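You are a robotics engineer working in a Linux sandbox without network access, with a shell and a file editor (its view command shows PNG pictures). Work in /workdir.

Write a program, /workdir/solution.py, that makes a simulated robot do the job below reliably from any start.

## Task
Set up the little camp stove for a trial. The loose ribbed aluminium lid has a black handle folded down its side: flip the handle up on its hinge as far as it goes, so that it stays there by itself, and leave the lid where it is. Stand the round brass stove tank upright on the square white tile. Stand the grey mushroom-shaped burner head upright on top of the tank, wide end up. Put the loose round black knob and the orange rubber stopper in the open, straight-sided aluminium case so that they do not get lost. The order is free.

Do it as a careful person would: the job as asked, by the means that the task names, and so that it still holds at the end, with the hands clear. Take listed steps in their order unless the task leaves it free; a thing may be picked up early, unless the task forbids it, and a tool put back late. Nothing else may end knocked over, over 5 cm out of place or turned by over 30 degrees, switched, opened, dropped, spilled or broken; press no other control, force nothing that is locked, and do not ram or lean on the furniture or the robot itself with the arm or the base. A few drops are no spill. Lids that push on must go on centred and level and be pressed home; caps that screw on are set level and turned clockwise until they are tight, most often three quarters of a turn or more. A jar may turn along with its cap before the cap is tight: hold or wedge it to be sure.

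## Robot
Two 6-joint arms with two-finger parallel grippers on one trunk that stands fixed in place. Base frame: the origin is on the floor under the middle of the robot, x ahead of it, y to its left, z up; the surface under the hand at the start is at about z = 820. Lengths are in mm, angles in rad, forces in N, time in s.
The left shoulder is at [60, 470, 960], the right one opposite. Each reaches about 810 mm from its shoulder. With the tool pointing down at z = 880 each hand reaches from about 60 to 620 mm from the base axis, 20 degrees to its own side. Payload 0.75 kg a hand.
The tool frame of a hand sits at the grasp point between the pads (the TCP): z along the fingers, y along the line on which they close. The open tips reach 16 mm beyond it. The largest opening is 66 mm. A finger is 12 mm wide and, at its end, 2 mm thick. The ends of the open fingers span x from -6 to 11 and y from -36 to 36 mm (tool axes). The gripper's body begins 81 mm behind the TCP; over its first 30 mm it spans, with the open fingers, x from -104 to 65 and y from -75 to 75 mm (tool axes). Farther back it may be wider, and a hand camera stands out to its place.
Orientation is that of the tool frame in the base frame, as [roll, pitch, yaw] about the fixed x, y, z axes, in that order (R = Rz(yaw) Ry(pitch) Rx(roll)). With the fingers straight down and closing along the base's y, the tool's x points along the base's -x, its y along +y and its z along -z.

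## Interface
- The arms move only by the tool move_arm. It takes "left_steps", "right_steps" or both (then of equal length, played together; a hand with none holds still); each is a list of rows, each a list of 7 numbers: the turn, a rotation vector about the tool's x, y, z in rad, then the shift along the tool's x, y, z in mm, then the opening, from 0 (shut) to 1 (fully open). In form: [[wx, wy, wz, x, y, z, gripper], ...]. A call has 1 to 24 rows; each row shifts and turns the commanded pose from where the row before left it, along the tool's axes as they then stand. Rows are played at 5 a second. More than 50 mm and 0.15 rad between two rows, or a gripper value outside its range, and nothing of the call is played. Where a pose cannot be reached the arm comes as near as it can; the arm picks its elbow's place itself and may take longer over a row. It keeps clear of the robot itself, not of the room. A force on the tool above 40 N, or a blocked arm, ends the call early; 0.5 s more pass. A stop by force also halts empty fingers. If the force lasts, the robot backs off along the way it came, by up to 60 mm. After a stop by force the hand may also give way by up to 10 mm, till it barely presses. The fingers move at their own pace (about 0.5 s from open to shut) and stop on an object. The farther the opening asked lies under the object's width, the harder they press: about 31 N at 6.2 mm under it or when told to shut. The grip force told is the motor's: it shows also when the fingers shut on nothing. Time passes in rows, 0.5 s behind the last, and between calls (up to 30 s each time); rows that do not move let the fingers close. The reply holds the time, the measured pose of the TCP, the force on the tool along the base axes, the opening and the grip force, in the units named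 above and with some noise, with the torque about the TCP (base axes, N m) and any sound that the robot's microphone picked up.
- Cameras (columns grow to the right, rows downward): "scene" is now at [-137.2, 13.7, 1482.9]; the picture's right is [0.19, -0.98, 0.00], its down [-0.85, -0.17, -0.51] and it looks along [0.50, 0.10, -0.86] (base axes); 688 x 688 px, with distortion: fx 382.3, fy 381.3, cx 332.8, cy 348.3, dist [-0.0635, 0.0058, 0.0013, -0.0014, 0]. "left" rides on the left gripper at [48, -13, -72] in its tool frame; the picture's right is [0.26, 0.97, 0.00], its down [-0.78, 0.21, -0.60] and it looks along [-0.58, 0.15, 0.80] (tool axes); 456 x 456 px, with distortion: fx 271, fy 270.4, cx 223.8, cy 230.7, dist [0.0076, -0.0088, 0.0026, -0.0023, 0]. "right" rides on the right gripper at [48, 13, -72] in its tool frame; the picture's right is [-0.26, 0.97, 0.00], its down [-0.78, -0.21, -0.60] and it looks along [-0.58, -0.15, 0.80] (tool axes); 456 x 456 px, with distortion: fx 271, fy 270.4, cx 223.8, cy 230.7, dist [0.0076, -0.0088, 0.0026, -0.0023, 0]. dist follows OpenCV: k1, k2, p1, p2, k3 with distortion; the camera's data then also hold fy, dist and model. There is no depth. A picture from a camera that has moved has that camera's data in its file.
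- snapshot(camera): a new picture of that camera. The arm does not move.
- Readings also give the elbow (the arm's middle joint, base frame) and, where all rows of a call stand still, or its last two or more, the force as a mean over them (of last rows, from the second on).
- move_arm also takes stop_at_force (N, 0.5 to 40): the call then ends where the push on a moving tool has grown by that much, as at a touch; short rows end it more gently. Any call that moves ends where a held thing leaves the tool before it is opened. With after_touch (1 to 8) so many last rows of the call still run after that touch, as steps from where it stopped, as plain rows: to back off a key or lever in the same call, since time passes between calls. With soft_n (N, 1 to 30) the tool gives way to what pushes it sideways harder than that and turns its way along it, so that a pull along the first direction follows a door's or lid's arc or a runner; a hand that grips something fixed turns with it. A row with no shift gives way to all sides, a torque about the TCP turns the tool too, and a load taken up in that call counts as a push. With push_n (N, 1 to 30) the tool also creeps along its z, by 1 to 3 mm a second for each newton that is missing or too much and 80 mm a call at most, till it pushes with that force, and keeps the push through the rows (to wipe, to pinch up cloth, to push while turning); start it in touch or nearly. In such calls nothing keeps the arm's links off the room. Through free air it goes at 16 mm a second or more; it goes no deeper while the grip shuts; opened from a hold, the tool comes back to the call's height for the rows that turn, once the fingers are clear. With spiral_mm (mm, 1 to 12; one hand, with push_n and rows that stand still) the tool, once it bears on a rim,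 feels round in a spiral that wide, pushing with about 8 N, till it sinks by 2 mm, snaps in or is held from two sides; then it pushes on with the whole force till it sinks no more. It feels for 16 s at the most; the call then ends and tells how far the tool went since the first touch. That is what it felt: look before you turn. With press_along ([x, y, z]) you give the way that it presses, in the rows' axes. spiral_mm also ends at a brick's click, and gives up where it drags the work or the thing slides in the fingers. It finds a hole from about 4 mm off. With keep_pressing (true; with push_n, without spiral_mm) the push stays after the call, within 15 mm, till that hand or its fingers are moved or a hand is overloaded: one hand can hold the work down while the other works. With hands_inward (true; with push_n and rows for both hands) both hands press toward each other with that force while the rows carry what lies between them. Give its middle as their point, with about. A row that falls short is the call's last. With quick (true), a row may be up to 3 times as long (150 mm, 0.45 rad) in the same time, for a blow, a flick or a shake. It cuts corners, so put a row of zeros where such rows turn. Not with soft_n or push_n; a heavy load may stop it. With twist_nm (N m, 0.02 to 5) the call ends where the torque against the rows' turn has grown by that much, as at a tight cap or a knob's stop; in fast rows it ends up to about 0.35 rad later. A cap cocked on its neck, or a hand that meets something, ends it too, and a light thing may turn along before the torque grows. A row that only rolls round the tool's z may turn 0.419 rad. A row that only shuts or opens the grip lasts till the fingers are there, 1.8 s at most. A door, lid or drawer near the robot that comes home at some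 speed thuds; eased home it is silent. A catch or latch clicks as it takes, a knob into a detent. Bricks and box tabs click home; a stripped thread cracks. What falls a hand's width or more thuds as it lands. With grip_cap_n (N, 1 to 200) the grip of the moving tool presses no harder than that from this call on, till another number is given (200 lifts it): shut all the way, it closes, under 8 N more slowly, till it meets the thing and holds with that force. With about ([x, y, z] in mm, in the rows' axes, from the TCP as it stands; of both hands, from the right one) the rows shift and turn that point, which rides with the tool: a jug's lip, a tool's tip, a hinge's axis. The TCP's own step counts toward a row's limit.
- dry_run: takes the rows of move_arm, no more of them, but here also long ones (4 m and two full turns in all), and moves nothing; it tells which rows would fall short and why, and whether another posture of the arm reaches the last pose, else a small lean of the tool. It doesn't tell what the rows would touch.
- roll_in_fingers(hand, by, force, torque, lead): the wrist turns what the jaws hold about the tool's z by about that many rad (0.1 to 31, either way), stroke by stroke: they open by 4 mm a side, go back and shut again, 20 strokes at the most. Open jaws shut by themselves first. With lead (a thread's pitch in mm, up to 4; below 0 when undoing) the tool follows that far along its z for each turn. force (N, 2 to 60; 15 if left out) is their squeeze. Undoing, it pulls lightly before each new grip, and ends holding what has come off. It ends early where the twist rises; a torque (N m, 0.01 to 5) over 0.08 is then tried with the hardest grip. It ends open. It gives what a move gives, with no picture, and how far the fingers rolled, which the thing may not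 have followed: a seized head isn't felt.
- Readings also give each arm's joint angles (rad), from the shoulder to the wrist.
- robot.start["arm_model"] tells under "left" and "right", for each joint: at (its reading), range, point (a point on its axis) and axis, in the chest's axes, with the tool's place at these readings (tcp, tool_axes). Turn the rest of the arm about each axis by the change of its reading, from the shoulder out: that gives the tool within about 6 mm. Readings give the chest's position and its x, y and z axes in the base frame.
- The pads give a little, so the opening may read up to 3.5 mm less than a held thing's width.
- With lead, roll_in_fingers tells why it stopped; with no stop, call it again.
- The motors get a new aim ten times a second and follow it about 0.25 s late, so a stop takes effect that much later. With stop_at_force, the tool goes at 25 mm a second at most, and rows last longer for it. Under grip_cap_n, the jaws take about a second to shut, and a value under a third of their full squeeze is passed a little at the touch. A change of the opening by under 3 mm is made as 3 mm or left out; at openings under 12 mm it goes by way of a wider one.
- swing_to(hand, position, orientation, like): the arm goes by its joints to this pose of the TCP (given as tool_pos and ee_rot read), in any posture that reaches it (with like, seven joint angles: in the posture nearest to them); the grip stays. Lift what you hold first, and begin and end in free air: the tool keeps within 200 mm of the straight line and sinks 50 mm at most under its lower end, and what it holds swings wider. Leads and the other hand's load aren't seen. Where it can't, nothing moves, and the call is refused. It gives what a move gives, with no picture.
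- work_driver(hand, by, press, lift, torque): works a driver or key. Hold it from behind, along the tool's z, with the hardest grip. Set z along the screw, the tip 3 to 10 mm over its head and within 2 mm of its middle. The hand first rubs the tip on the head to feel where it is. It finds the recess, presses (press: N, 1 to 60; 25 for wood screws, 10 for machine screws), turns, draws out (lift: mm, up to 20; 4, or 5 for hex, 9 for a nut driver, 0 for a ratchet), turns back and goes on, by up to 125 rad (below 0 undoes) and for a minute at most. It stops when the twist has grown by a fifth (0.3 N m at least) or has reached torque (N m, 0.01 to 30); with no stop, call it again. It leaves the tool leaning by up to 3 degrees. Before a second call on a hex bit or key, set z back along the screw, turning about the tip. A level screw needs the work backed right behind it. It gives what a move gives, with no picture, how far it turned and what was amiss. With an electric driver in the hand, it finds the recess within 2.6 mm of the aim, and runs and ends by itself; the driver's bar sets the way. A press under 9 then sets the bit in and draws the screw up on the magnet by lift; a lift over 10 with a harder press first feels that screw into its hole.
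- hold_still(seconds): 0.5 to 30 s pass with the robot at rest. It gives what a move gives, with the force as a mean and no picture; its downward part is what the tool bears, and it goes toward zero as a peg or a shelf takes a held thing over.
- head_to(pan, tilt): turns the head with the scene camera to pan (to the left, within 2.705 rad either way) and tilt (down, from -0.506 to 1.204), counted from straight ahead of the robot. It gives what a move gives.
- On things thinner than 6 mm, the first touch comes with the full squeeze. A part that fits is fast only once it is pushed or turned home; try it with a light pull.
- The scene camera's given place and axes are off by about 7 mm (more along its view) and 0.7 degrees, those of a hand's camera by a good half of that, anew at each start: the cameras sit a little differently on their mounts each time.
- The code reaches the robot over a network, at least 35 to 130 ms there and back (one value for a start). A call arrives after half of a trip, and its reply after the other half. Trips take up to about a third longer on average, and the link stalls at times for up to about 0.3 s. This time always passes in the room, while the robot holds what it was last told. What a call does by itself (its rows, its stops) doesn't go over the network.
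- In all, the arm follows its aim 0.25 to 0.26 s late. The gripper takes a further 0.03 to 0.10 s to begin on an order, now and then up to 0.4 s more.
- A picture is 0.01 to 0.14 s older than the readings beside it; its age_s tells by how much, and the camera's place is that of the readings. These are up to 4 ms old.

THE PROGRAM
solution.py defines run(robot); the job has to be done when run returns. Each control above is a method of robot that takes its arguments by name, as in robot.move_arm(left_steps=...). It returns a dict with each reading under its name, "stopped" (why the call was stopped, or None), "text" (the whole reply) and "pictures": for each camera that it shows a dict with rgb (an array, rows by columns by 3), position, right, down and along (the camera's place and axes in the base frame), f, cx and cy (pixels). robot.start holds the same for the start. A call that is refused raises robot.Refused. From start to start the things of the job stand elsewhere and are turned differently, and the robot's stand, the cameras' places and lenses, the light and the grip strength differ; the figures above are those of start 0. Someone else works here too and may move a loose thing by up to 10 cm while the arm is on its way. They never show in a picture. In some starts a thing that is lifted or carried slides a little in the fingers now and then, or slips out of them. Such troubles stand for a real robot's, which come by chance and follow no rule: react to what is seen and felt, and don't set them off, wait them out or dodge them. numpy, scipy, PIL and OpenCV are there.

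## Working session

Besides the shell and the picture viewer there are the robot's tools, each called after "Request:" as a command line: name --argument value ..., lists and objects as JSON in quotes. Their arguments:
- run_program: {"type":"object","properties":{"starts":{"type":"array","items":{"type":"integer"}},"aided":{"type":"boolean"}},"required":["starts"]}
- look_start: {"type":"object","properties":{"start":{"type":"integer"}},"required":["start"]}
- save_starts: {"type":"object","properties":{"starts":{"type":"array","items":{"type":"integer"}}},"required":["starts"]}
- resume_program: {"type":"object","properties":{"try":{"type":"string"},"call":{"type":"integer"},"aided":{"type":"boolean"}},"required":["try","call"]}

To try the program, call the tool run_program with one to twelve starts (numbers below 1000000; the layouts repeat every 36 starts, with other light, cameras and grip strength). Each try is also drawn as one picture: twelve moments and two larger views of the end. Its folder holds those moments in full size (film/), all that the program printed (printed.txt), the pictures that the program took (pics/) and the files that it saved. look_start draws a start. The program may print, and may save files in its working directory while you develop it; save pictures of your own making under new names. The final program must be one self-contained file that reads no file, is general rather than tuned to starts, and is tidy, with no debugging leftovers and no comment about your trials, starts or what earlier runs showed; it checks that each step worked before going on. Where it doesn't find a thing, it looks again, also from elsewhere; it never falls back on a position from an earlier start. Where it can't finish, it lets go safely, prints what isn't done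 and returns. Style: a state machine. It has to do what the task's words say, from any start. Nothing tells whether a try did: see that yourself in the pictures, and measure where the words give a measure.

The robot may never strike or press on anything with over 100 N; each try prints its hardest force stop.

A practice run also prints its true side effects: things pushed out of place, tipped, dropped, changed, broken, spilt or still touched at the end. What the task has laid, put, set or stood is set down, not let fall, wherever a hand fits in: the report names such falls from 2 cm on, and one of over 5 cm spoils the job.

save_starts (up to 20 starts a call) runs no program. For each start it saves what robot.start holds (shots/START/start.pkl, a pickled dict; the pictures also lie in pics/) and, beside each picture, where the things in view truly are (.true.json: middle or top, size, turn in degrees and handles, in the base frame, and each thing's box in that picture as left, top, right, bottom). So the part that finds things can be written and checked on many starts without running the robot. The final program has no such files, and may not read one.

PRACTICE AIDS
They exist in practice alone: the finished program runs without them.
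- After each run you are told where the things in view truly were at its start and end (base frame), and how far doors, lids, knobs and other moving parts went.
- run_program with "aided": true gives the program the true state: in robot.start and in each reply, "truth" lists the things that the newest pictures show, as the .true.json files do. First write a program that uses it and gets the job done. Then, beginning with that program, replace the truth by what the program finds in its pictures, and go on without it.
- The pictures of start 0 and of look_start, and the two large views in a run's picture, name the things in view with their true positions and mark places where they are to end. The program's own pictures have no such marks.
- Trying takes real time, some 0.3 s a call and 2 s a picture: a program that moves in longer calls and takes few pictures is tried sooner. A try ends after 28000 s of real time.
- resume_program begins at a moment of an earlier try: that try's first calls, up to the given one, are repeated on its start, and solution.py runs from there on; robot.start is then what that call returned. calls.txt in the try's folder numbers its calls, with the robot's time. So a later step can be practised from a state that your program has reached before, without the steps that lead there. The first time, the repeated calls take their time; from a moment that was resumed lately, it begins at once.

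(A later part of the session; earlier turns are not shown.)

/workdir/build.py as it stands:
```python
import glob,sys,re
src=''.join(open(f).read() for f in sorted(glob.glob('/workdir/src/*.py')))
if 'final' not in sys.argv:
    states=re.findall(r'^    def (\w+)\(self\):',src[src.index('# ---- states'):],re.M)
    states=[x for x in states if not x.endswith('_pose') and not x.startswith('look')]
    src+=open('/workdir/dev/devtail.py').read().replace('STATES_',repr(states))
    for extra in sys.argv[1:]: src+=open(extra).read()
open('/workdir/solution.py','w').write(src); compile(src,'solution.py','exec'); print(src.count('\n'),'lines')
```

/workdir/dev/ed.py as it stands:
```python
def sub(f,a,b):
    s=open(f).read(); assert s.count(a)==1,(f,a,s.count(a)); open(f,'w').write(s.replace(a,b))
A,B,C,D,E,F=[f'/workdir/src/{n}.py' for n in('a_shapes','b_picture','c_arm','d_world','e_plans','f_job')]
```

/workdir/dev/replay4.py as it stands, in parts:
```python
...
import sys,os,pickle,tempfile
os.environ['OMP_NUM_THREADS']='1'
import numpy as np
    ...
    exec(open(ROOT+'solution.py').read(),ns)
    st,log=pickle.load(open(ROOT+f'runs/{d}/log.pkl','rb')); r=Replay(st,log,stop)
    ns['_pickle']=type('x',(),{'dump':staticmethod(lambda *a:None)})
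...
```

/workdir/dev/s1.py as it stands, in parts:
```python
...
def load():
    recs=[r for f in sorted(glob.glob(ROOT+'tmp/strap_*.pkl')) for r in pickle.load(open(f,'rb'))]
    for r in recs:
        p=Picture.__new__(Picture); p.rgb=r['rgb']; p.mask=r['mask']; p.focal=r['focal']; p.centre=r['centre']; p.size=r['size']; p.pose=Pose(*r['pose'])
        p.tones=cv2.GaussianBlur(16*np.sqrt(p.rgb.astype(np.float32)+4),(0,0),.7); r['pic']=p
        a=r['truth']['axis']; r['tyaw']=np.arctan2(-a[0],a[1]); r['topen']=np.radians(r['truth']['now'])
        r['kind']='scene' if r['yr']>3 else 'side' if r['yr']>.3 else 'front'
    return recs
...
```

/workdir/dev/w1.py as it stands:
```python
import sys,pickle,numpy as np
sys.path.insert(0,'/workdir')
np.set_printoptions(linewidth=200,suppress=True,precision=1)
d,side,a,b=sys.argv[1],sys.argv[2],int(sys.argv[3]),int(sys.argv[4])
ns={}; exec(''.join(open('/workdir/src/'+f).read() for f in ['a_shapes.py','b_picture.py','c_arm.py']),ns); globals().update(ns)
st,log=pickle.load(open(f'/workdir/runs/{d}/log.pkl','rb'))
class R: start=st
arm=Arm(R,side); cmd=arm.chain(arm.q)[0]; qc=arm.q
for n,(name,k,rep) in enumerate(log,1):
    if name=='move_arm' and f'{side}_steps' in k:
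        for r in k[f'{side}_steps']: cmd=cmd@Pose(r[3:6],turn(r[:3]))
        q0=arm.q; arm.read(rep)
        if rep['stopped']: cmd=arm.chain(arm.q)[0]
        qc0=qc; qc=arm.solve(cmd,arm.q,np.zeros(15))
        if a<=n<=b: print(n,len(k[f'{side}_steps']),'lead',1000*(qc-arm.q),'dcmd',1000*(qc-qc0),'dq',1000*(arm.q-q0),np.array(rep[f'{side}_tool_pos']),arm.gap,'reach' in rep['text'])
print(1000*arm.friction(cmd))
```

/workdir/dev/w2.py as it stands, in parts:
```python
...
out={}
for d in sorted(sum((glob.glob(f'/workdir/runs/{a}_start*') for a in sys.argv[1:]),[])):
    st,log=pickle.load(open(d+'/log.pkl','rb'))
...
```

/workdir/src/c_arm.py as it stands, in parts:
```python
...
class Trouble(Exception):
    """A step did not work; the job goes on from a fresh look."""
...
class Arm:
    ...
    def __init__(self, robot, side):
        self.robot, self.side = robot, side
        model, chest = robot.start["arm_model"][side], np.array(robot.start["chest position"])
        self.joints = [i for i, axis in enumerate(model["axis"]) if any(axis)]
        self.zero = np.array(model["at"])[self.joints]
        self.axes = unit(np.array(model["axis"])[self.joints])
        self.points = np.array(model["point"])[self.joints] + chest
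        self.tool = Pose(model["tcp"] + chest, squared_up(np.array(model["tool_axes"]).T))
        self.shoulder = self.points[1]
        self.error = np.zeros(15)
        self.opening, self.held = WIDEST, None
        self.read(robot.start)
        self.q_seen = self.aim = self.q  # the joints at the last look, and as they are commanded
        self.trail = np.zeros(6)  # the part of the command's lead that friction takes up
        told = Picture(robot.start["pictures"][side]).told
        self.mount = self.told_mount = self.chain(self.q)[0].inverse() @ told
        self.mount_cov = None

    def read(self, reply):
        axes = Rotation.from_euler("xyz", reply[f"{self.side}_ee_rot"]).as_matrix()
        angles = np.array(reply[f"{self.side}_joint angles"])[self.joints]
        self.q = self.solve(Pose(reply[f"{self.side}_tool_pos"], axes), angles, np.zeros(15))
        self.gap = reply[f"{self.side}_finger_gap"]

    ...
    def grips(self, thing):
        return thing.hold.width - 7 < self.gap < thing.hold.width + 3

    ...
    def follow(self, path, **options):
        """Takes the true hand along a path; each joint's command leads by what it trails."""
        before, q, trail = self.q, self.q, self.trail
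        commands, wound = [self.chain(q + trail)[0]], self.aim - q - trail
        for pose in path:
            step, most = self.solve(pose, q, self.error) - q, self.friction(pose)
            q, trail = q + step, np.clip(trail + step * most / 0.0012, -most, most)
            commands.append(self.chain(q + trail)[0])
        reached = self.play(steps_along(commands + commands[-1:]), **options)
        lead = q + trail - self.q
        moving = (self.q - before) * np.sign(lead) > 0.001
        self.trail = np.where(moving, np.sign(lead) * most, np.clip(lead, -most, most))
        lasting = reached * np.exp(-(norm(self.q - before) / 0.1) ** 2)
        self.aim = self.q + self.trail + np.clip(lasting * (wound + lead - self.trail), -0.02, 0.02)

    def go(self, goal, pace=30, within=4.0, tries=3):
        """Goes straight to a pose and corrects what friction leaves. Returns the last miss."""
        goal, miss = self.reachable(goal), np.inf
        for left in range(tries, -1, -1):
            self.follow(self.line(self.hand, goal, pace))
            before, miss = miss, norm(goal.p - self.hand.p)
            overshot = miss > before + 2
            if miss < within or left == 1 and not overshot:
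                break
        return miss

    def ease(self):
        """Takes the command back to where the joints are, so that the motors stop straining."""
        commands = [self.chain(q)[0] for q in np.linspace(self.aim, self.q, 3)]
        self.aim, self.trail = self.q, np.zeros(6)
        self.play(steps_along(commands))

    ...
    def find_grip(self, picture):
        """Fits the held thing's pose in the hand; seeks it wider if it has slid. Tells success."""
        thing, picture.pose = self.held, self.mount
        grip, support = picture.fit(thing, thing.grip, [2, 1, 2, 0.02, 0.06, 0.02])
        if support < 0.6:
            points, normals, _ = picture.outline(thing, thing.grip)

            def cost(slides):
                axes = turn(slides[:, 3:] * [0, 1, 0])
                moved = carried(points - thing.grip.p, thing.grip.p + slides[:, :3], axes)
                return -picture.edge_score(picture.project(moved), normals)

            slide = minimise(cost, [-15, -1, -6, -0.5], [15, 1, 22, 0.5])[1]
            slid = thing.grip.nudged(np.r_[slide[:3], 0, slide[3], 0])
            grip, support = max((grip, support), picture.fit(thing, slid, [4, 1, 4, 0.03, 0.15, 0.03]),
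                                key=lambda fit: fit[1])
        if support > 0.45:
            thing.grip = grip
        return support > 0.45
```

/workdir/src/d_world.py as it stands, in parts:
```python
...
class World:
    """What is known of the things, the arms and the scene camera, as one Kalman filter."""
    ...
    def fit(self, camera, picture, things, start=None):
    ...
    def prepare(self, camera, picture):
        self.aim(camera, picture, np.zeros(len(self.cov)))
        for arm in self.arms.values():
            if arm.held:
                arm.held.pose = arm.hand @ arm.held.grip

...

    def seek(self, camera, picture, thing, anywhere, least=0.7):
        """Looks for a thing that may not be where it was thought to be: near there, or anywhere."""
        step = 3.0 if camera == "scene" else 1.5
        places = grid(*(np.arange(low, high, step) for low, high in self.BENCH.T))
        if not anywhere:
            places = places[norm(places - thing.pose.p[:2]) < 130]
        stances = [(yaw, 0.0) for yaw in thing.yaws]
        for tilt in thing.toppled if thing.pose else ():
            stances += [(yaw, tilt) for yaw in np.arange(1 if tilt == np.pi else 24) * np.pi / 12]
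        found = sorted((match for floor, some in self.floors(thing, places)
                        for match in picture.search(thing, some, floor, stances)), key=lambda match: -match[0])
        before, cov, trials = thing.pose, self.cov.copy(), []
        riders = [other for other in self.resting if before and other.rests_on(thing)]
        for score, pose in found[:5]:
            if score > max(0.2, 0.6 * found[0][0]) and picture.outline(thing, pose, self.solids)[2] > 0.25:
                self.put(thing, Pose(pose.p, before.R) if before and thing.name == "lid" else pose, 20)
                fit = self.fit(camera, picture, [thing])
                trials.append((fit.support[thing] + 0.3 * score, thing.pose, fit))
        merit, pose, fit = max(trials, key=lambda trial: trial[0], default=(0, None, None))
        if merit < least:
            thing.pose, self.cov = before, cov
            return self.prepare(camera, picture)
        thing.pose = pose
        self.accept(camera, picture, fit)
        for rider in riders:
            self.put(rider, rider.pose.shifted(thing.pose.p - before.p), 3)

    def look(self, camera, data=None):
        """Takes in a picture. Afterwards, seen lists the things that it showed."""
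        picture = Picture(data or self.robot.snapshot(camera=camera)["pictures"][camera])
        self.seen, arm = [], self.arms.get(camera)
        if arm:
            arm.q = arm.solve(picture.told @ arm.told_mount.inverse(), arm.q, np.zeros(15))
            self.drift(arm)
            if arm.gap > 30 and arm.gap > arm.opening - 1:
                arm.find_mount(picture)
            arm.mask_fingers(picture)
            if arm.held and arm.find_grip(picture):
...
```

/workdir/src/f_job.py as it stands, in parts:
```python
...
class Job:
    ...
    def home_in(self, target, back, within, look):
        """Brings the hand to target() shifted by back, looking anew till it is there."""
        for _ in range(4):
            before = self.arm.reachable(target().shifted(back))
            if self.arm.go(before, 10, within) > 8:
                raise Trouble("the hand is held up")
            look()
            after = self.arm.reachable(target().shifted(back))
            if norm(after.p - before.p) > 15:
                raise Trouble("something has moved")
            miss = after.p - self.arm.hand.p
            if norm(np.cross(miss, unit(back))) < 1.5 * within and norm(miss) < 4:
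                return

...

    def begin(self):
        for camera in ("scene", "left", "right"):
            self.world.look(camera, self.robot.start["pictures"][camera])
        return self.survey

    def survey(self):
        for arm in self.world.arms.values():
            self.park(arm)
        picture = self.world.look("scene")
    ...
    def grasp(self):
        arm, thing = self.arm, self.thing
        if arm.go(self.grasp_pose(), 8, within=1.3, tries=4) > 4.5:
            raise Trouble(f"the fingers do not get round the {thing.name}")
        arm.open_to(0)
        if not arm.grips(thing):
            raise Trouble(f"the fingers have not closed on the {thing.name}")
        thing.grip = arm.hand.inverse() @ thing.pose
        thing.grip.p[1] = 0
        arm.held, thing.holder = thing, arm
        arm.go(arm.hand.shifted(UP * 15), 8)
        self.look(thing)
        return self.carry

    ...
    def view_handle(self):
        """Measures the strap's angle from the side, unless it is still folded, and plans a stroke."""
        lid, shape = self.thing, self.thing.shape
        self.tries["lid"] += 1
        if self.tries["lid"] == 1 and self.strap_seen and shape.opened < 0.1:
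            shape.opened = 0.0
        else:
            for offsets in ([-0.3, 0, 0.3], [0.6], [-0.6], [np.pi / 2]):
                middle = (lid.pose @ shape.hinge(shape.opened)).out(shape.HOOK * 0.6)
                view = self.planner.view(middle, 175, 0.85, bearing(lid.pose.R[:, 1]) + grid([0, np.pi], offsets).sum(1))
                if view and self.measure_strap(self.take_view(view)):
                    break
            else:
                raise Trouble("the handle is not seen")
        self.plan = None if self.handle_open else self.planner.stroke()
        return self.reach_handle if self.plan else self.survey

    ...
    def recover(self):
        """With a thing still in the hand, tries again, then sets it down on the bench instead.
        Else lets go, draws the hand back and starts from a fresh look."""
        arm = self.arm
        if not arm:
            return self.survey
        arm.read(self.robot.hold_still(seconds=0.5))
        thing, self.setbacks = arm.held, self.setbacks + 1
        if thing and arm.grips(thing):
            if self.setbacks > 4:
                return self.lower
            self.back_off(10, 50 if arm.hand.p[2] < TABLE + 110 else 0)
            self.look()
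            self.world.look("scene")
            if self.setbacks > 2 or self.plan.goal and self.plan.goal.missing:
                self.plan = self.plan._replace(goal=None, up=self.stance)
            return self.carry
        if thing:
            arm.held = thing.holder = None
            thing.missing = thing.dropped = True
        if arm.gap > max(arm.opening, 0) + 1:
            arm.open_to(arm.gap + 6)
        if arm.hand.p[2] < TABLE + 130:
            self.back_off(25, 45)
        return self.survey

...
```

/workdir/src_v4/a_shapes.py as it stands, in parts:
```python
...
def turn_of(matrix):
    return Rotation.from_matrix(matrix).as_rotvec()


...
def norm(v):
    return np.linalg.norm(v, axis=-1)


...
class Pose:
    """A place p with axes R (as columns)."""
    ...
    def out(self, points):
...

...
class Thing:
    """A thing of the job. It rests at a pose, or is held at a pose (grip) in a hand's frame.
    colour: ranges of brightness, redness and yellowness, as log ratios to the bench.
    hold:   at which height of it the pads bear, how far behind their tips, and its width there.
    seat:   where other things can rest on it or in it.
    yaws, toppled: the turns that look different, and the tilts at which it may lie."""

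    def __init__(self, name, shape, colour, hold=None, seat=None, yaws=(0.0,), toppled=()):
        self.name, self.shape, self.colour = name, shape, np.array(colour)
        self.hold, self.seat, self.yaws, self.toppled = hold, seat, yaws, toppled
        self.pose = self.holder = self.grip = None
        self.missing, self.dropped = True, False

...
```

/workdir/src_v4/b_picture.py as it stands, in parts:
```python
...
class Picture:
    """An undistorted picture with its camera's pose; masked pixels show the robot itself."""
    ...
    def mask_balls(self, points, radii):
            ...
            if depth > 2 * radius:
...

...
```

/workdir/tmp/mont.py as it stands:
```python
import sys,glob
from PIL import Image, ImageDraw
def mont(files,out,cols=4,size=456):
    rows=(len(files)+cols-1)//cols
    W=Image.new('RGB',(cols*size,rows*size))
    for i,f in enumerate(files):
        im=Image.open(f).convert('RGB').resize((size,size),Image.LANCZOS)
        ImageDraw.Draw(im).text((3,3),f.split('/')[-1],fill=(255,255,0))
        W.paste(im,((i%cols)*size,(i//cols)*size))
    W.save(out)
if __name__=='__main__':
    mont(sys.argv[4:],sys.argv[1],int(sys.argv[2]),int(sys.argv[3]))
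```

View /workdir/tmp/m.png

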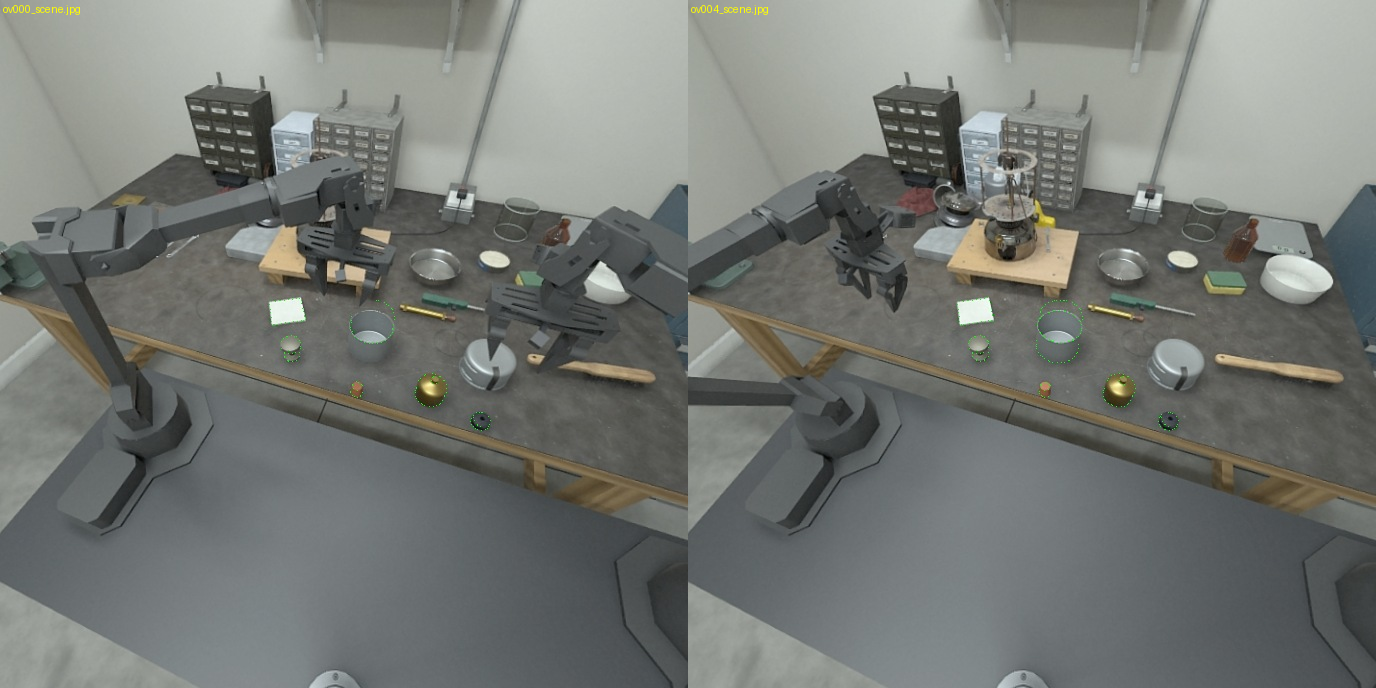

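```bash
cd /workdir && cat > dev/w3.py <<'E'
# merits of true and best false matches in the first unobstructed scene picture
import sys,os,pickle,glob,copy
os.environ['OMP_NUM_THREADS']='1'
import numpy as np
src=''.join(open(f).read() for f in sorted(glob.glob('/workdir/src/*.py')))
src=src.replace("        if merit < least:\n","        self.last=(merit,fit and fit.support[thing],pose and pose.p)\n        if merit < least:\n")
exec(src)
for d in sorted(sum((glob.glob(f'/workdir/runs/{a}_start*') for a in sys.argv[3:]),[]))[int(sys.argv[1])::int(sys.argv[2])]:
    st,log=pickle.load(open(d+'/log.pkl','rb'))
    class R: start=st
    w=World(R)
    for name,k,rep in log:
        if name=='snapshot': break
        for a in w.arms.values(): a.read(rep)
    data=rep['pictures']['scene']
    pic=w.look('scene',data); out=[]
    for n,t in w.things.items():
        if not t.pose: out.append(f'{n[:2]} NONE'); continue
        pose=t.pose; m=pic.mask.copy(); t.pose=None; t.missing=True
        w.seek('scene',pic,t,True,least=9); true=w.last
        p2=Picture(data); p2.mask=m; w.prepare('scene',p2); p2.mask_balls(pose.p[None],[t.shape.radius+8])
        t.pose=pose; w.seek('scene',p2,t,True,least=9); false=w.last
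        t.pose=pose; t.missing=False
        out.append(f'{n[:2]} {true[0]:.2f}/{false[0]:.2f}')
    print(d[-13:],' '.join(out),'lid',w.things['lid'].pose.p.round(),flush=True)
E
(python3 dev/w3.py 0 2 018 021 022 > tmp/a.txt & python3 dev/w3.py 1 2 018 021 022 > tmp/b.txt; wait); sort tmp/a.txt tmp/b.txt
```

```text
018_start2016 ti 1.24/0.00 ta 1.12/0.00 li 1.14/0.00 ca 0.98/0.00 st 1.16/0.00 kn 1.15/0.00 he 0.93/0.43 lid [ 391. -101.  848.]
018_start2017 ti 1.23/0.00 ta 1.12/0.00 li 1.07/0.00 ca 1.04/0.00 st 1.14/0.00 kn 1.17/0.00 he 1.10/0.00 lid [ 380. -208.  848.]
018_start2018 ti 1.23/0.00 ta 1.09/0.00 li 1.13/0.00 ca 1.01/0.00 st 1.17/0.00 kn 1.17/0.00 he 0.94/0.00 lid [ 433. -102.  848.]
018_start2019 ti 1.24/0.00 ta 1.10/0.57 li 1.10/0.00 ca 1.01/0.00 st 1.18/0.00 kn 1.16/0.00 he 1.08/0.51 lid [ 436. -103.  848.]
018_start2020 ti 1.23/0.00 ta 1.15/0.00 li 1.11/0.00 ca 0.99/0.00 st 1.18/0.00 kn 1.13/0.00 he 1.02/0.00 lid [ 370. -150.  848.]
018_start2021 ti 1.24/0.00 ta 1.13/0.00 li 1.16/0.38 ca 0.93/0.00 st 1.19/0.00 kn 1.15/0.00 he 0.98/0.53 lid [ 383. -152.  848.]
018_start2022 ti 1.23/0.00 ta 1.05/0.54 li 1.12/0.00 ca 0.94/0.00 st 1.18/0.00 kn 1.13/0.00 he 0.96/0.52 lid [ 431. -192.  848.]
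018_start2023 ti 1.23/0.00 ta 1.02/0.00 li 1.17/0.00 ca 1.05/0.00 st 1.18/0.00 kn 1.16/0.00 he 0.97/0.53 lid [ 386. -113.  848.]
018_start2024 ti 1.24/0.00 ta 1.15/0.00 li 1.12/0.00 ca 1.04/0.00 st 1.19/0.00 kn 1.14/0.00 he 0.99/0.00 lid [ 377. -108.  848.]
018_start2025 ti 1.23/0.00 ta 0.98/0.00 li 1.08/0.00 ca 0.95/0.00 st 1.17/0.00 kn 1.17/0.00 he 1.05/0.00 lid [ 393. -201.  848.]
018_start2026 ti 1.23/0.00 ta 1.14/0.00 li 1.13/0.00 ca 1.12/0.00 st 1.17/0.00 kn 1.10/0.00 he 1.09/0.00 lid [ 373. -163.  848.]
018_start2027 ti 1.24/0.00 ta 1.13/0.00 li 1.13/0.00 ca 1.02/0.00 st 1.17/0.00 kn 1.12/0.00 he 1.06/0.54 lid [ 436. -204.  848.]
021_start2028 ti 1.23/0.00 ta 1.09/0.00 li 1.14/0.00 ca 0.85/0.00 st 1.16/0.00 kn 1.16/0.00 he 1.07/0.36 lid [ 393. -137.  848.]
021_start2029 ti 1.25/0.00 ta 1.12/0.44 li 1.11/0.00 ca 0.98/0.00 st 1.17/0.00 kn 1.14/0.00 he 1.00/0.52 lid [ 424. -216.  848.]
021_start2030 ti 1.23/0.00 ta 1.11/0.00 li 1.15/0.00 ca 1.01/0.00 st 1.18/0.00 kn 1.14/0.00 he 1.11/0.00 lid [390. -86. 848.]
021_start2031 ti 1.24/0.00 ta 1.14/0.00 li 1.16/0.00 ca 0.93/0.00 st 1.18/0.00 kn 1.14/0.00 he 0.90/0.00 lid [ 385. -139.  848.]
021_start2032 ti 1.22/0.00 ta 1.14/0.65 li 1.16/0.00 ca 0.93/0.00 st 1.18/0.00 kn 1.16/0.00 he 0.99/0.00 lid [ 450. -142.  848.]
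021_start2033 ti 1.24/0.00 ta 1.13/0.62 li 1.08/0.00 ca 0.87/0.00 st 1.18/0.00 kn 1.15/0.00 he 0.95/0.00 lid [ 449. -101.  848.]
021_start2034 ti 1.24/0.00 ta 1.06/0.63 li 1.13/0.00 ca 0.94/0.00 st 1.16/0.00 kn 1.13/0.00 he 1.03/0.00 lid [ 444. -200.  848.]
021_start2035 ti 1.23/0.00 ta 1.15/0.64 li 1.13/0.00 ca 0.96/0.00 st 1.18/0.00 kn 1.15/0.00 he 1.09/0.00 lid [388. -93. 848.]
021_start2036 ti 1.23/0.00 ta 1.15/0.53 li 1.13/0.50 ca 1.01/0.00 st 1.18/0.00 kn 1.16/0.00 he 1.03/0.00 lid [ 438. -105.  848.]
021_start2037 ti 1.24/0.00 ta 1.08/0.00 li 1.08/0.00 ca 1.08/0.00 st 1.17/0.00 kn 1.17/0.00 he 1.02/0.00 lid [ 390. -140.  848.]
021_start2038 ti 1.24/0.00 ta 1.15/0.00 li 1.12/0.00 ca 1.02/0.00 st 1.17/0.00 kn 1.13/0.00 he 0.92/0.00 lid [379. -96. 848.]
021_start2039 ti 1.24/0.00 ta 1.12/0.00 li 1.13/0.00 ca 0.96/0.00 st 1.18/0.00 kn 1.16/0.00 he 1.03/0.56 lid [ 388. -154.  848.]
022_start2040 ti 1.23/0.00 ta 1.13/0.65 li 1.13/0.00 ca 0.95/0.00 st 1.17/0.00 kn 1.14/0.00 he 1.01/0.00 lid [432. -97. 848.]
022_start2041 ti 1.24/0.00 ta 1.06/0.65 li 1.10/0.48 ca 1.05/0.00 st 1.17/0.00 kn 1.14/0.00 he 0.93/0.00 lid [ 433. -149.  848.]
022_start2042 ti 1.24/0.00 ta 1.13/0.00 li 1.13/0.00 ca 0.97/0.00 st 1.18/0.00 kn 1.13/0.00 he 1.08/0.00 lid [ 387. -197.  848.]
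022_start2043 ti 1.24/0.00 ta 1.11/0.52 li 1.12/0.00 ca 0.90/0.00 st 1.18/0.00 kn 1.14/0.00 he 1.08/0.00 lid [ 427. -109.  848.]
022_start2044 ti 1.23/0.00 ta 1.14/0.64 li 1.15/0.00 ca 1.01/0.00 st 1.17/0.00 kn 1.17/0.00 he 1.15/0.67 lid [ 445. -150.  848.]
022_start2045 ti 1.24/0.00 ta 1.09/0.00 li 1.14/0.41 ca 1.06/0.00 st 1.17/0.00 kn 1.15/0.00 he 1.00/0.00 lid [ 384. -164.  848.]
022_start2046 ti 1.23/0.00 ta 1.14/0.00 li 1.10/0.00 ca 0.96/0.00 st 1.18/0.00 kn 1.17/0.00 he 1.11/0.00 lid [ 393. -106.  848.]
022_start2047 ti 1.24/0.00 ta 1.14/0.00 li 1.11/0.00 ca 1.02/0.00 st 1.16/0.00 kn 1.16/0.00 he 1.10/0.00 lid [ 389. -146.  848.]
022_start2048 ti 1.24/0.00 ta 1.13/0.00 li 1.08/0.00 ca 0.97/0.00 st 1.18/0.00 kn 1.16/0.00 he 1.03/0.00 lid [ 374. -162.  848.]
022_start2049 ti 1.22/0.00 ta 1.13/0.61 li 1.14/0.00 ca 0.91/0.00 st 1.16/0.00 kn 1.17/0.00 he 1.03/0.00 lid [ 442. -149.  848.]
022_start2050 ti 1.23/0.00 ta 1.13/0.00 li 1.07/0.00 ca 0.99/0.00 st 1.16/0.00 kn 1.13/0.00 he 0.97/0.00 lid [ 388. -158.  848.]
022_start2051 ti 1.23/0.00 ta 1.14/0.00 li 1.07/0.36 ca 0.98/0.00 st 1.18/0.00 kn 1.17/0.00 he 1.03/0.00 lid [ 393. -193.  848.]
```

```bash
cd /workdir && awk '/APPROACH knob/{f=1} /APPROACH stopper/{f=0} f' runs/022_start2040/log.txt | cut -c1-170 | tail -75
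```

```text
    #83 l at [332.9   6.8 847.2] miss [ 0.3 -0.2 -1. ] ang 0.2 gap 55.9 F [-6.5, 10.0, 4.4]
    open 0.0 -> 36.0
    #85 l at [331.5   7.2 859.5] miss [ 1.3 -0.6  2.8] ang 0.2 gap 36.0 F [-0.2, 0.6, -10.0]
  #86 look left: li71 ; li66 grip [ 3.6  0.4 17.1] tilt 0.5 sup 0.97
#86 t=151.4 cpu=31 CARRY knob
    #87 l at [330.3   7.9 908.6] miss [ 1.7 -0.5  1.1] ang 0.1 gap 36.0 F [0.2, 1.5, -10.0]
    #88 l at [454.3 113.7 958.2] miss [ 0.1  0.8 -1.3] ang 0.8 gap 36.0 F [-19.3, 14.9, -6.6]
  #89 look left: li74 ca93 grip [ 3.6  0.5 16.9] tilt 0.7 sup 0.96
#89 t=157.8 cpu=31 SET_DOWN knob
    #91 l at [460.4 108.9 930.6] miss [-0.2  0.5 -0.2] ang 0.8 gap 34.1 F [23.6, -21.0, 2.5]
  #92 look left: ca97 st96 grip [ 3.1  0.3 17.3] tilt 9.8 sup 0.72
    #93 l at [458.4 111.4 896.4] miss [ 2.  -0.3 -0.9] ang 0.4 gap 34.1 F [22.3, -20.0, 0.1]
    #94 l at [460.3 110.2 895.5] miss [0.1 0.9 0. ] ang 0.5 gap 34.1 F [-4.5, 4.3, 2.8]
  #95 look left: ca93 st100 grip [ 3.3  0.2 17.7] tilt 9.2 sup 0.90
    #96 l at [456.1 110.8 892.5] miss [2.8 0.1 3. ] ang 0.6 gap 34.1 F [20.7, -19.9, -0.7]
    #97 l at [456.9 111.8 892.5] miss [ 2.  -0.8  3. ] ang 0.4 gap 34.1 F [1.1, -1.9, -7.5]
    #98 l at [459.6 110.4 896.6] miss [-0.7  0.6 -1.1] ang 0.2 gap 34.1 F [-4.4, 3.4, -9.7]
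  #99 look left: ca95 st100 grip [ 3.5  0.2 17.8] tilt 10.0 sup 0.93
    #100 l at [457.1 111.5 895.3] miss [ 0.8 -0.5 -0. ] ang 0.4 gap 34.1 F [19.5, -19.4, -0.5]
  #101 look left: ca93 st100 grip [ 3.9  0.2 17.9] tilt 8.6 sup 0.94
    #102 l at [455.8 112.4 877.1] miss [ 0.2 -0.7 -0.8] ang 0.3 gap 34.1 F [16.8, -16.7, -3.5]
  #103 look left: ca93 st97 grip [ 4.2 -0.2 17.8] tilt 9.7 sup 0.99
    #104 l at [454.  113.7 875.6] miss [ 1.  -2.5 -0.1] ang 0.6 gap 34.1 F [17.0, -17.1, -1.6]
    #105 l at [454.1 112.7 875.1] miss [ 0.9 -1.5  0.5] ang 0.3 gap 34.1 F [-9.1, 12.5, 5.2]
    #106 l at [455.  111.7 874. ] miss [-0.  -0.5  1.6] ang 0.5 gap 34.1 F [-14.8, 17.0, 0.4]
  #107 look left: ca64 st88 grip [ 4.2 -0.2 17.7] tilt 10.9 sup 0.98
    #108 l at [453.6 110.3 874.4] miss [0.4 0.7 0.9] ang 0.5 gap 34.1 F [15.7, -17.1, -2.2]
  #109 look left: ca42 st99 ; ca87 st100 grip [ 4.1 -0.2 17.9] tilt 10.0 sup 0.98
    #110 l at [452.6 111.  876.2] miss [ 0.9 -0.2 -0.9] ang 0.1 gap 34.1 F [15.9, -17.9, -1.6]
    #111 l at [453.2 109.7 876.5] miss [ 0.2  1.1 -1.2] ang 0.5 gap 34.1 F [-1.4, 3.0, 5.6]
    #112 l at [453.1 110.6 875.8] miss [ 0.4  0.1 -0.4] ang 0.5 gap 34.1 F [-10.0, 10.6, 2.1]
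  #113 look left: ca9 st100 ; ca72 st90 grip [ 4.1 -0.2 18.1] tilt 11.6 sup 0.97
    #114 l at [461.1 112.2 874.9] miss [ -4.8  -1.  -10.9] ang 1.2 gap 34.1 F [5.4, -4.5, 17.3]
    #115 l at [461.4 111.9 874.7] miss [ -5.1  -0.7 -10.7] ang 1.4 gap 34.1 F [-0.8, 6.1, 16.8]
    #116 l at [460.9 111.7 874.5] miss [ -4.7  -0.5 -10.5] ang 1.4 gap 34.1 F [3.3, 4.8, 27.6]
   TROUBLE Trouble('the knob does not come down to its place')
#116 t=189.6 cpu=35 RECOVER knob
    #118 l at [453.3 110.  874.3] miss [3.6 0.7 9.4] ang 1.2 gap 33.8 F [14.7, -12.2, 10.4]
    #119 l at [421.6 104.4 893.2] miss [11.6  2.4 26.8] ang 3.3 gap 34.1 F [0.1, 1.9, -10.2]
  #120 look left: ca20 st98 ; ca91 grip [ 4.2 -0.2 18. ] tilt 10.7 sup 0.97
  #121 look scene: ti100 ta100 li97 st100 he91
#121 t=193.5 cpu=36 CARRY knob
    #122 l at [416.9 102.  943.5] miss [ 2.8 -0.4 -0. ] ang 0.6 gap 34.1 F [-1.3, 1.6, -9.9]
    #124 l at [424.2 105.7 956.7] miss [ 0.6 -0.8 -1.8] ang 0.4 gap 33.8 F [11.9, -10.3, 0.0]
  #125 look left: li82 ca49 ; li73 ca95 grip [ 3.6 -0.4 19.2] tilt 21.3 sup 1.00
#125 t=206.3 cpu=38 SET_DOWN knob
    #126 l at [427.3 101.3 930.4] miss [0.9 0.2 0.3] ang 0.2 gap 33.8 F [-20.0, 16.7, -5.6]
  #127 look left: ca92 grip [ 3.4 -0.4 19.6] tilt 16.8 sup 1.00
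    #128 l at [425.8  96.4 897.8] miss [-1.6  0.7 -1.3] ang 0.4 gap 33.8 F [4.3, -3.6, 6.5]
    #129 l at [424.   95.9 896.5] miss [ 0.2  1.2 -0.1] ang 0.3 gap 33.8 F [10.4, -8.3, 1.6]
  #130 look left: li35 ca89 ; ca89 grip [ 3.4 -0.4 19.6] tilt 16.8 sup 1.00
    #131 l at [420.2  94.1 876.9] miss [2.  1.  1.7] ang 0.5 gap 33.8 F [3.6, -3.5, 6.6]
    #132 l at [420.1  94.1 876.8] miss [2.1 1.  1.8] ang 0.3 gap 33.8 F [-12.5, 11.5, -4.8]
    #133 l at [422.4  94.4 884.7] miss [-0.2  0.6 -6. ] ang 0.4 gap 33.8 F [4.2, -2.9, -6.8]
    #134 l at [421.8  95.5 879.6] miss [ 0.4 -0.4 -1. ] ang 0.2 gap 33.8 F [-7.5, 6.6, 2.5]
  #135 look left: ca95 grip [ 3.2 -0.1 20. ] tilt 16.9 sup 0.94
    #136 l at [420.7  93.4 869.8] miss [-0.1  0.4 -2.6] ang 0.4 gap 33.8 F [4.3, -1.8, 5.6]
    #137 l at [419.7  92.9 865.5] miss [1.  0.8 1.6] ang 0.3 gap 33.8 F [-10.2, 9.8, 1.1]
    #138 l at [420.4  93.3 865.8] miss [0.3 0.5 1.3] ang 0.1 gap 33.8 F [7.4, -8.1, -5.7]
#138 t=222.8 cpu=40 RELEASE knob
   settings [-10.2  -3.9   9.4] [-12.1  14.5  -8.5] thing [416.4  93.8 846. ] true None
    open 38.9 -> 38.9
    #141 l at [419.3  93.7 870.1] miss [ 1.  -0.2  2.9] ang 0.5 gap 38.9 F [-2.2, 0.8, -8.8]
    #142 l at [419.6  93.4 873.1] miss [ 0.7  0.1 -0.1] ang 0.3 gap 38.9 F [5.2, -5.9, -6.3]
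    open 42.4 -> 42.0
    #144 l at [424.2  96.4 902.7] miss [-0.2 -0.1  1.7] ang 0.3 gap 42.0 F [-2.0, 1.4, -9.5]
    #145 l at [429.2 103.1 958.7] miss [ 1.2 -0.7 -1.7] ang 0.4 gap 42.0 F [-2.2, 1.7, -9.5]
    open 66.0 -> 66.0
  #147 look left: li100 ca95 kn97
#147 t=233.8 cpu=41 SURVEY knob
    #148 l at [ 240.1  430.3 1060. ] miss [-0.1 -0.3 -0. ] ang 1.5 gap 66.0 F [10.6, -2.3, 5.5]
  #149 look scene: ti100 ta100 li95 ca85 st100 he89
    strap True open 0.2 yaw -168.2 true None None None
#149 t=238.8 cpu=43 CHOOSE knob
   est  ti[333.  362.1 823. ] ta[335.8 361.4 859. ] li[ 437.9 -100.   848.4] ca[424.2  97.  857.5] st[313.4 118.4 832.8] kn[413.8  91.6 833. ] he[312.3 185.5 845. ]
```

```bash
cd /workdir/runs/022_start2040 && python3 /workdir/tmp/mont.py /workdir/tmp/m.png 3 456 ov089_left.jpg ov092_left.jpg ov103_left.jpg ov107_left.jpg ov113_left.jpg ov120_left.jpg; cd /workdir; python3 dev/w1.py 022_start2040 left 88 122; python3 - <<'E'
import pickle
st,log=pickle.load(open('/workdir/runs/022_start2040/log.pkl','rb'))
for n in (90,91,102,114,116,119): print(n,len(log[n-1][1].get('left_steps',[])),[l for l in log[n-1][2]['text'].split('\n') if not l.startswith(('left_','right_','chest','head'))], log[n-1][2]['left_ee_rot'])
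E
```

```text
88 16 lead [ 1.8  7.9 -9.  -8.3  2.8  7.4] dcmd [-310.     9.  -110.6    7.6  161.3 -126.5] dq [-311.8  -31.  -116.6   15.   166.1 -135.4] [457.4 119.  958.3] 36.0 False
90 24 lead [  3.4 -38.9   7.5 -10.1  -4.3  -2.7] dcmd [   24.7   138.2  -233.    -61.8   217.1 -1905.6] dq [   23.2   185.   -249.4   -60.    224.3 -1895.6] [462.2 113.8 933.9] 34.1 False
91 8 lead [  2.5 -37.4   5.7  -8.4  -5.5  -7.5] dcmd [  10.9  -21.9   53.2  -29.   -57.4 -273.2] dq [  11.7  -23.4   54.9  -30.7  -56.2 -268.3] [462.2 113.6 930.1] 34.1 False
93 7 lead [  1.4 -35.8   7.  -10.2  -9.3   2. ] dcmd [  11.9  -20.8  158.4  -39.1 -170.3   20.8] dq [  13.   -22.3  157.1  -37.3 -166.6   11.4] [460.1 115.8 895.7] 34.1 False
94 2 lead [-2.3 10.  -4.8 -8.   2.3 -1.8] dcmd [ -3.4  47.1 -10.4  -1.5  -1.3   4.9] dq [  0.4   1.3   1.4  -3.7 -12.8   8.7] [462.  114.7 894.7] 34.1 False
96 2 lead [ -2.6 -35.3   4.   -8.5  -4.1   1.7] dcmd [ 21.5 -80.9  88.7 -53.9 -78.3  38.1] dq [ 21.8 -35.7  80.  -53.4 -71.9  34.6] [458.  116.1 891.2] 34.1 False
97 2 lead [ -3.8 -35.1  -8.5  -8.4   1.7  -0.5] dcmd [ -4.7  -1.2 -10.1   3.7   2.8  -1.7] dq [-3.6 -1.4  2.4  3.5 -3.   0.5] [458.8 117.  891.2] 34.1 False
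98 2 lead [ -3.1 -32.4  -5.7 -10.7   2.4   0.9] dcmd [ -1.2   2.3 -10.2  -2.    3.8  -1.8] dq [ -1.8  -0.4 -13.    0.3   3.1  -3.2] [461.5 115.7 895.3] 34.1 False
100 2 lead [  0.  -38.   10.2 -10.2  -9.8   3.8] dcmd [ 19.1 -29.8  71.1 -44.  -61.3  36.6] dq [ 16.  -24.2  55.2 -44.6 -49.2  33.7] [459.  117.3 893.1] 34.1 False
102 4 lead [  2.7 -35.7   9.9 -12.7  -7.5   6.6] dcmd [  23.5  -17.7  112.8  -81.1 -135.5   77.5] dq [  20.9  -20.   113.1  -78.5 -137.8   74.7] [458.1 119.2 874.3] 34.1 False
104 2 lead [  3.4 -27.7   1.7  -9.    0.7   9.5] dcmd [ 18.8 -13.9  47.9 -62.9 -45.5  58. ] dq [ 18.1 -21.9  56.  -66.6 -53.6  55.2] [456.5 121.1 872.7] 34.1 False
105 2 lead [  2.4  17.6 -12.1  -2.8   9.5   1.1] dcmd [ -0.5  49.4 -19.9   8.9  12.2  -0.3] dq [ 0.5  4.1 -6.1  2.7  3.4  8. ] [456.6 120.1 872.2] 34.1 False
106 2 lead [ 0.9 11.6 -6.8  0.   1.9 -4.3] dcmd [ -1.3   6.2 -13.8   6.1   9.   -8.1] dq [  0.1  12.3 -19.1   3.3  16.6  -2.7] [457.5 119.  871.1] 34.1 False
108 2 lead [  4.6 -33.7   9.  -13.   -3.7   6.5] dcmd [ 16.4 -56.4  39.4 -36.7 -27.5  29.9] dq [ 12.7 -11.1  23.7 -23.7 -21.9  19.1] [454.4 117.2 871.3] 34.1 False
110 2 lead [  4.6 -31.1   9.8 -15.4  -4.6   8.5] dcmd [ 22.6 -13.9  34.2 -55.6 -22.   41.8] dq [ 22.6 -16.5  33.3 -53.1 -21.1  39.8] [449.9 116.  873. ] 34.1 False
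111 2 lead [ 0.4 10.4 -2.7 -8.7  0.7 -0.9] dcmd [ -1.6  43.  -14.   -1.2   1.7   1.7] dq [ 2.6  1.5 -1.4 -7.9 -3.5 11. ] [450.6 114.8 873.2] 34.1 False
112 2 lead [-1.4 11.9 -4.8 -4.5  1.1  2.9] dcmd [-3.1  2.7 -2.6  6.7  4.1 -9.2] dq [ -1.3   1.2  -0.5   2.5   3.7 -13. ] [450.4 115.7 872.5] 34.1 False
114 5 lead [ 7.5 26.8 14.1  0.3 -6.3  8.8] dcmd [ 10.7  13.2  37.8 -32.9 -49.9  29.4] dq [  1.7  -1.7  18.9 -37.7 -42.5  23.5] [455.1 114.9 870.8] 34.1 False
115 5 lead [12.6 45.  14.6 13.7 -2.2  9.7] dcmd [ 5.3 18.   2.3 10.9 -0.5  3.3] dq [ 0.2 -0.2  1.8 -2.5 -4.6  2.4] [455.4 114.6 870.6] 34.1 False
116 5 lead [17.9 64.2 12.9 25.4  5.4 12.2] dcmd [ 5.3 18.2  0.4 13.7  4.9  0.7] dq [-0.  -1.   2.1  2.1 -2.7 -1.8] [455.  114.4 870.4] 34.1 False
118 3 lead [13.4  9.7 11.5 13.6  6.6 -1.3] dcmd [  6.2 -58.    0.3   4.   20.1  -5.3] dq [10.6 -3.5  1.7 15.8 18.8  8.2] [447.3 112.5 870.3] 33.8 False
119 5 lead [ -1.4 -34.5  -8.8   2.    2.5  -7.4] dcmd [ 38.7 -89.6 -20.   25.4 104.5 -13.8] dq [ 53.5 -45.4   0.3  37.  108.6  -7.7] [415.1 106.1 889.2] 34.1 False
122 6 lead [ -1.3 -33.5  -6.8  -5.8   0.4   1. ] dcmd [ -0.1 -54.  -84.3  28.5 132.1 -59.6] dq [ -0.2 -55.  -86.3  36.3 134.2 -68.1] [413.  105.  939.3] 34.1 False
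[1.5 9.1 5.  1.8 2.5 1.3]
90 24 ['t: 163.8', "left joints allow a turn about the tool's z of: [0.873, -5.061]"] [-3.112, 0.024, 0.305]
91 8 ['t: 165.9', "left joints allow a turn about the tool's z of: [0.524, -5.411]"] [-3.114, -0.008, 0.023]
102 4 ['t: 175.3', "left joints allow a turn about the tool's z of: [0.698, -5.236]"] [-3.1, -0.251, 0.014]
114 5 ['t: 186.4', "left joints allow a turn about the tool's z of: [0.873, -5.061]"] [-3.07, -0.398, -0.024]
116 5 ['t: 189.6', "left joints allow a turn about the tool's z of: [0.873, -5.061]"] [-3.074, -0.4, -0.025]
119 5 ['t: 193.5', "left joints allow a turn about the tool's z of: [0.873, -5.061]"] [-3.037, -0.332, -0.036]
```

View /workdir/tmp/m.png

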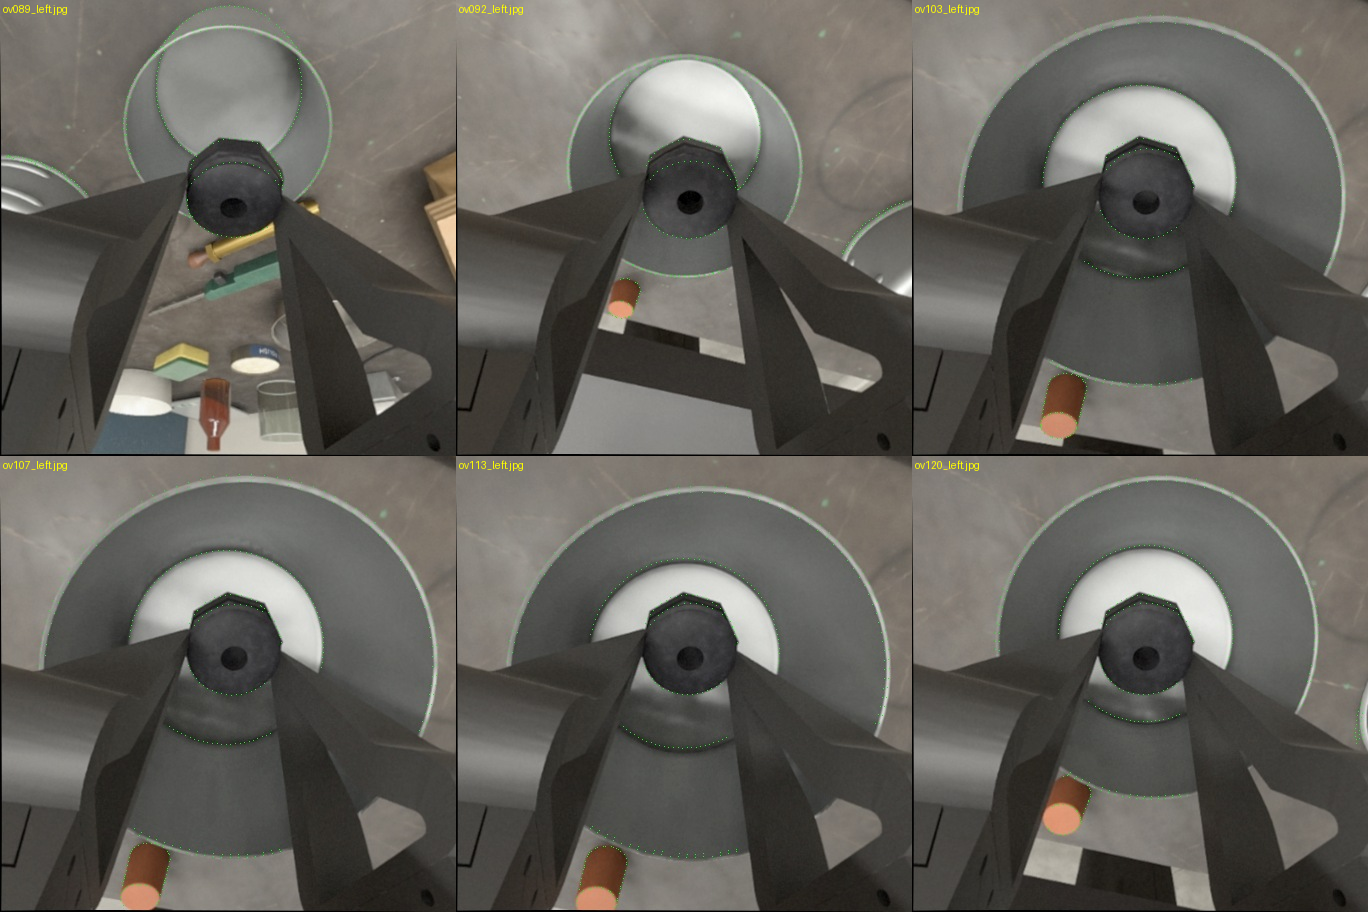

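```bash
cd /workdir && cat > tmp/e2.py <<'E'
from ed import *
# grip anchor
sub(A,"""        self.pose = self.holder = self.grip = None
""","""        self.pose = self.holder = self.grip = self.grip_axes = None
""")
sub(A,'''    """A thing of the job. It rests at a pose, or is held at a pose (grip) in a hand's frame.
''','''    """A thing of the job. It rests at a pose, or is held at a pose (grip) in a hand's frame; each
    fit of the grip starts from the same axes (grip_axes), so that its errors do not add up.
''')
sub(C,"""        grip, support = picture.fit(thing, thing.grip, [2, 1, 2, 0.02, 0.06, 0.02])
        if support < 0.6:
""","""        grip, support = picture.fit(thing, Pose(thing.grip.p, thing.grip_axes), [2, 1, 2, 0.02, 0.06, 0.02])
        if support < 0.6:
""")
sub(C,"""            grip, support = max((grip, support), picture.fit(thing, slid, [4, 1, 4, 0.03, 0.15, 0.03]),
                                key=lambda fit: fit[1])
""","""            slid, slid_support = picture.fit(thing, slid, [4, 1, 4, 0.03, 0.15, 0.03])
            if slid_support > max(support, 0.45):
                grip, support, thing.grip_axes = slid, slid_support, slid.R
""")
sub(F,"""        thing.grip.p[1] = 0
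""","""        thing.grip.p[1], thing.grip_axes = 0, thing.grip.R
""")
sub(F,"""            if norm(after.p - before.p) > 15:
                raise Trouble("something has moved")
            miss""","""            if norm(after.p - before.p) > 15 or norm(turn_of(after.R @ before.R.T)) > 0.15:
                raise Trouble("something has moved")
            miss""")
# windup
sub(C,"-0.02, 0.02)","-0.06, 0.06)")
sub(C,"np.linspace(self.aim, self.q, 3)","np.linspace(self.aim, self.q, 4)")
sub(C,"""            overshot = miss > before + 2
            if miss < within or left == 1 and not overshot:
""","""            overshot, blocked = miss > before + 2, miss > 6 and abs(miss - before) < 1.5
            if miss < within or blocked or left == 1 and not overshot:
""")
sub(F,"""        thing, self.setbacks = arm.held, self.setbacks + 1
        if thing and arm.grips(thing):
            if self.setbacks > 4:
                return self.lower
""","""        thing, self.setbacks = arm.held, self.setbacks + 1
        if thing and not arm.grips(thing):
            arm.held = thing.holder = None
            thing.missing = thing.dropped = True
        arm.ease()
        if arm.held:
            if self.setbacks > 4:
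                return self.lower
""")
sub(F,"""        if thing:
            arm.held = thing.holder = None
            thing.missing = thing.dropped = True
        if arm.gap > max""","""        if arm.gap > max""")
sub(F,"""        arm.read(self.robot.hold_still(seconds=0.5))
""","""        arm.read(self.robot.hold_still(seconds=0.5))
""")
# identification
sub(F,"""    def begin(self):
        for camera in ("scene", "left", "right"):
            self.world.look(camera, self.robot.start["pictures"][camera])
""","""    def begin(self):
        \"\"\"Calibrates on the first pictures. The arms hide part of the bench in them, so the things
        are sought anew once the arms are parked.\"\"\"
        for camera in ("scene", "left", "right"):
            self.world.look(camera, self.robot.start["pictures"][camera])
        for thing in self.things.values():
            thing.pose, thing.missing = None, True
""")
sub(D,"anywhere, least=0.7):","anywhere, least=0.73):")
sub(F,"""            else:
                raise Trouble("the handle is not seen")
""","""            else:
                lid.missing = lid.dropped = True
                raise Trouble("the handle is not seen")
""")
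E
PYTHONPATH=dev python3 tmp/e2.py && python3 build.py && sed -n '/def recover/,/def lower/p' src/f_job.py; grep -h "grip \[" runs/02[12]_start*/log.txt | sed 's/.*sup //' | sort -n | head -30 | tr '\n' ' '
```

```text
1768 lines
    def recover(self):
        """With a thing still in the hand, tries again, then sets it down on the bench instead.
        Else lets go, draws the hand back and starts from a fresh look."""
        arm = self.arm
        if not arm:
            return self.survey
        arm.read(self.robot.hold_still(seconds=0.5))
        thing, self.setbacks = arm.held, self.setbacks + 1
        if thing and not arm.grips(thing):
            arm.held = thing.holder = None
            thing.missing = thing.dropped = True
        arm.ease()
        if arm.held:
            if self.setbacks > 4:
                return self.lower
            self.back_off(10, 50 if arm.hand.p[2] < TABLE + 110 else 0)
            self.look()
            self.world.look("scene")
            if self.setbacks > 2 or self.plan.goal and self.plan.goal.missing:
                self.plan = self.plan._replace(goal=None, up=self.stance)
            return self.carry
        if arm.gap > max(arm.opening, 0) + 1:
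            arm.open_to(arm.gap + 6)
        if arm.hand.p[2] < TABLE + 130:
            self.back_off(25, 45)
        return self.survey

    def lower(self):
0.71 0.72 0.73 0.75 0.75 0.77 0.77 0.78 0.78 MISSING lid 0.79 0.79 0.79 0.80 0.80 0.80 0.81 0.81 0.82 0.82 0.82 0.82 0.82 0.82 0.82 0.83 0.83 0.83 0.83 0.83 0.83 
```

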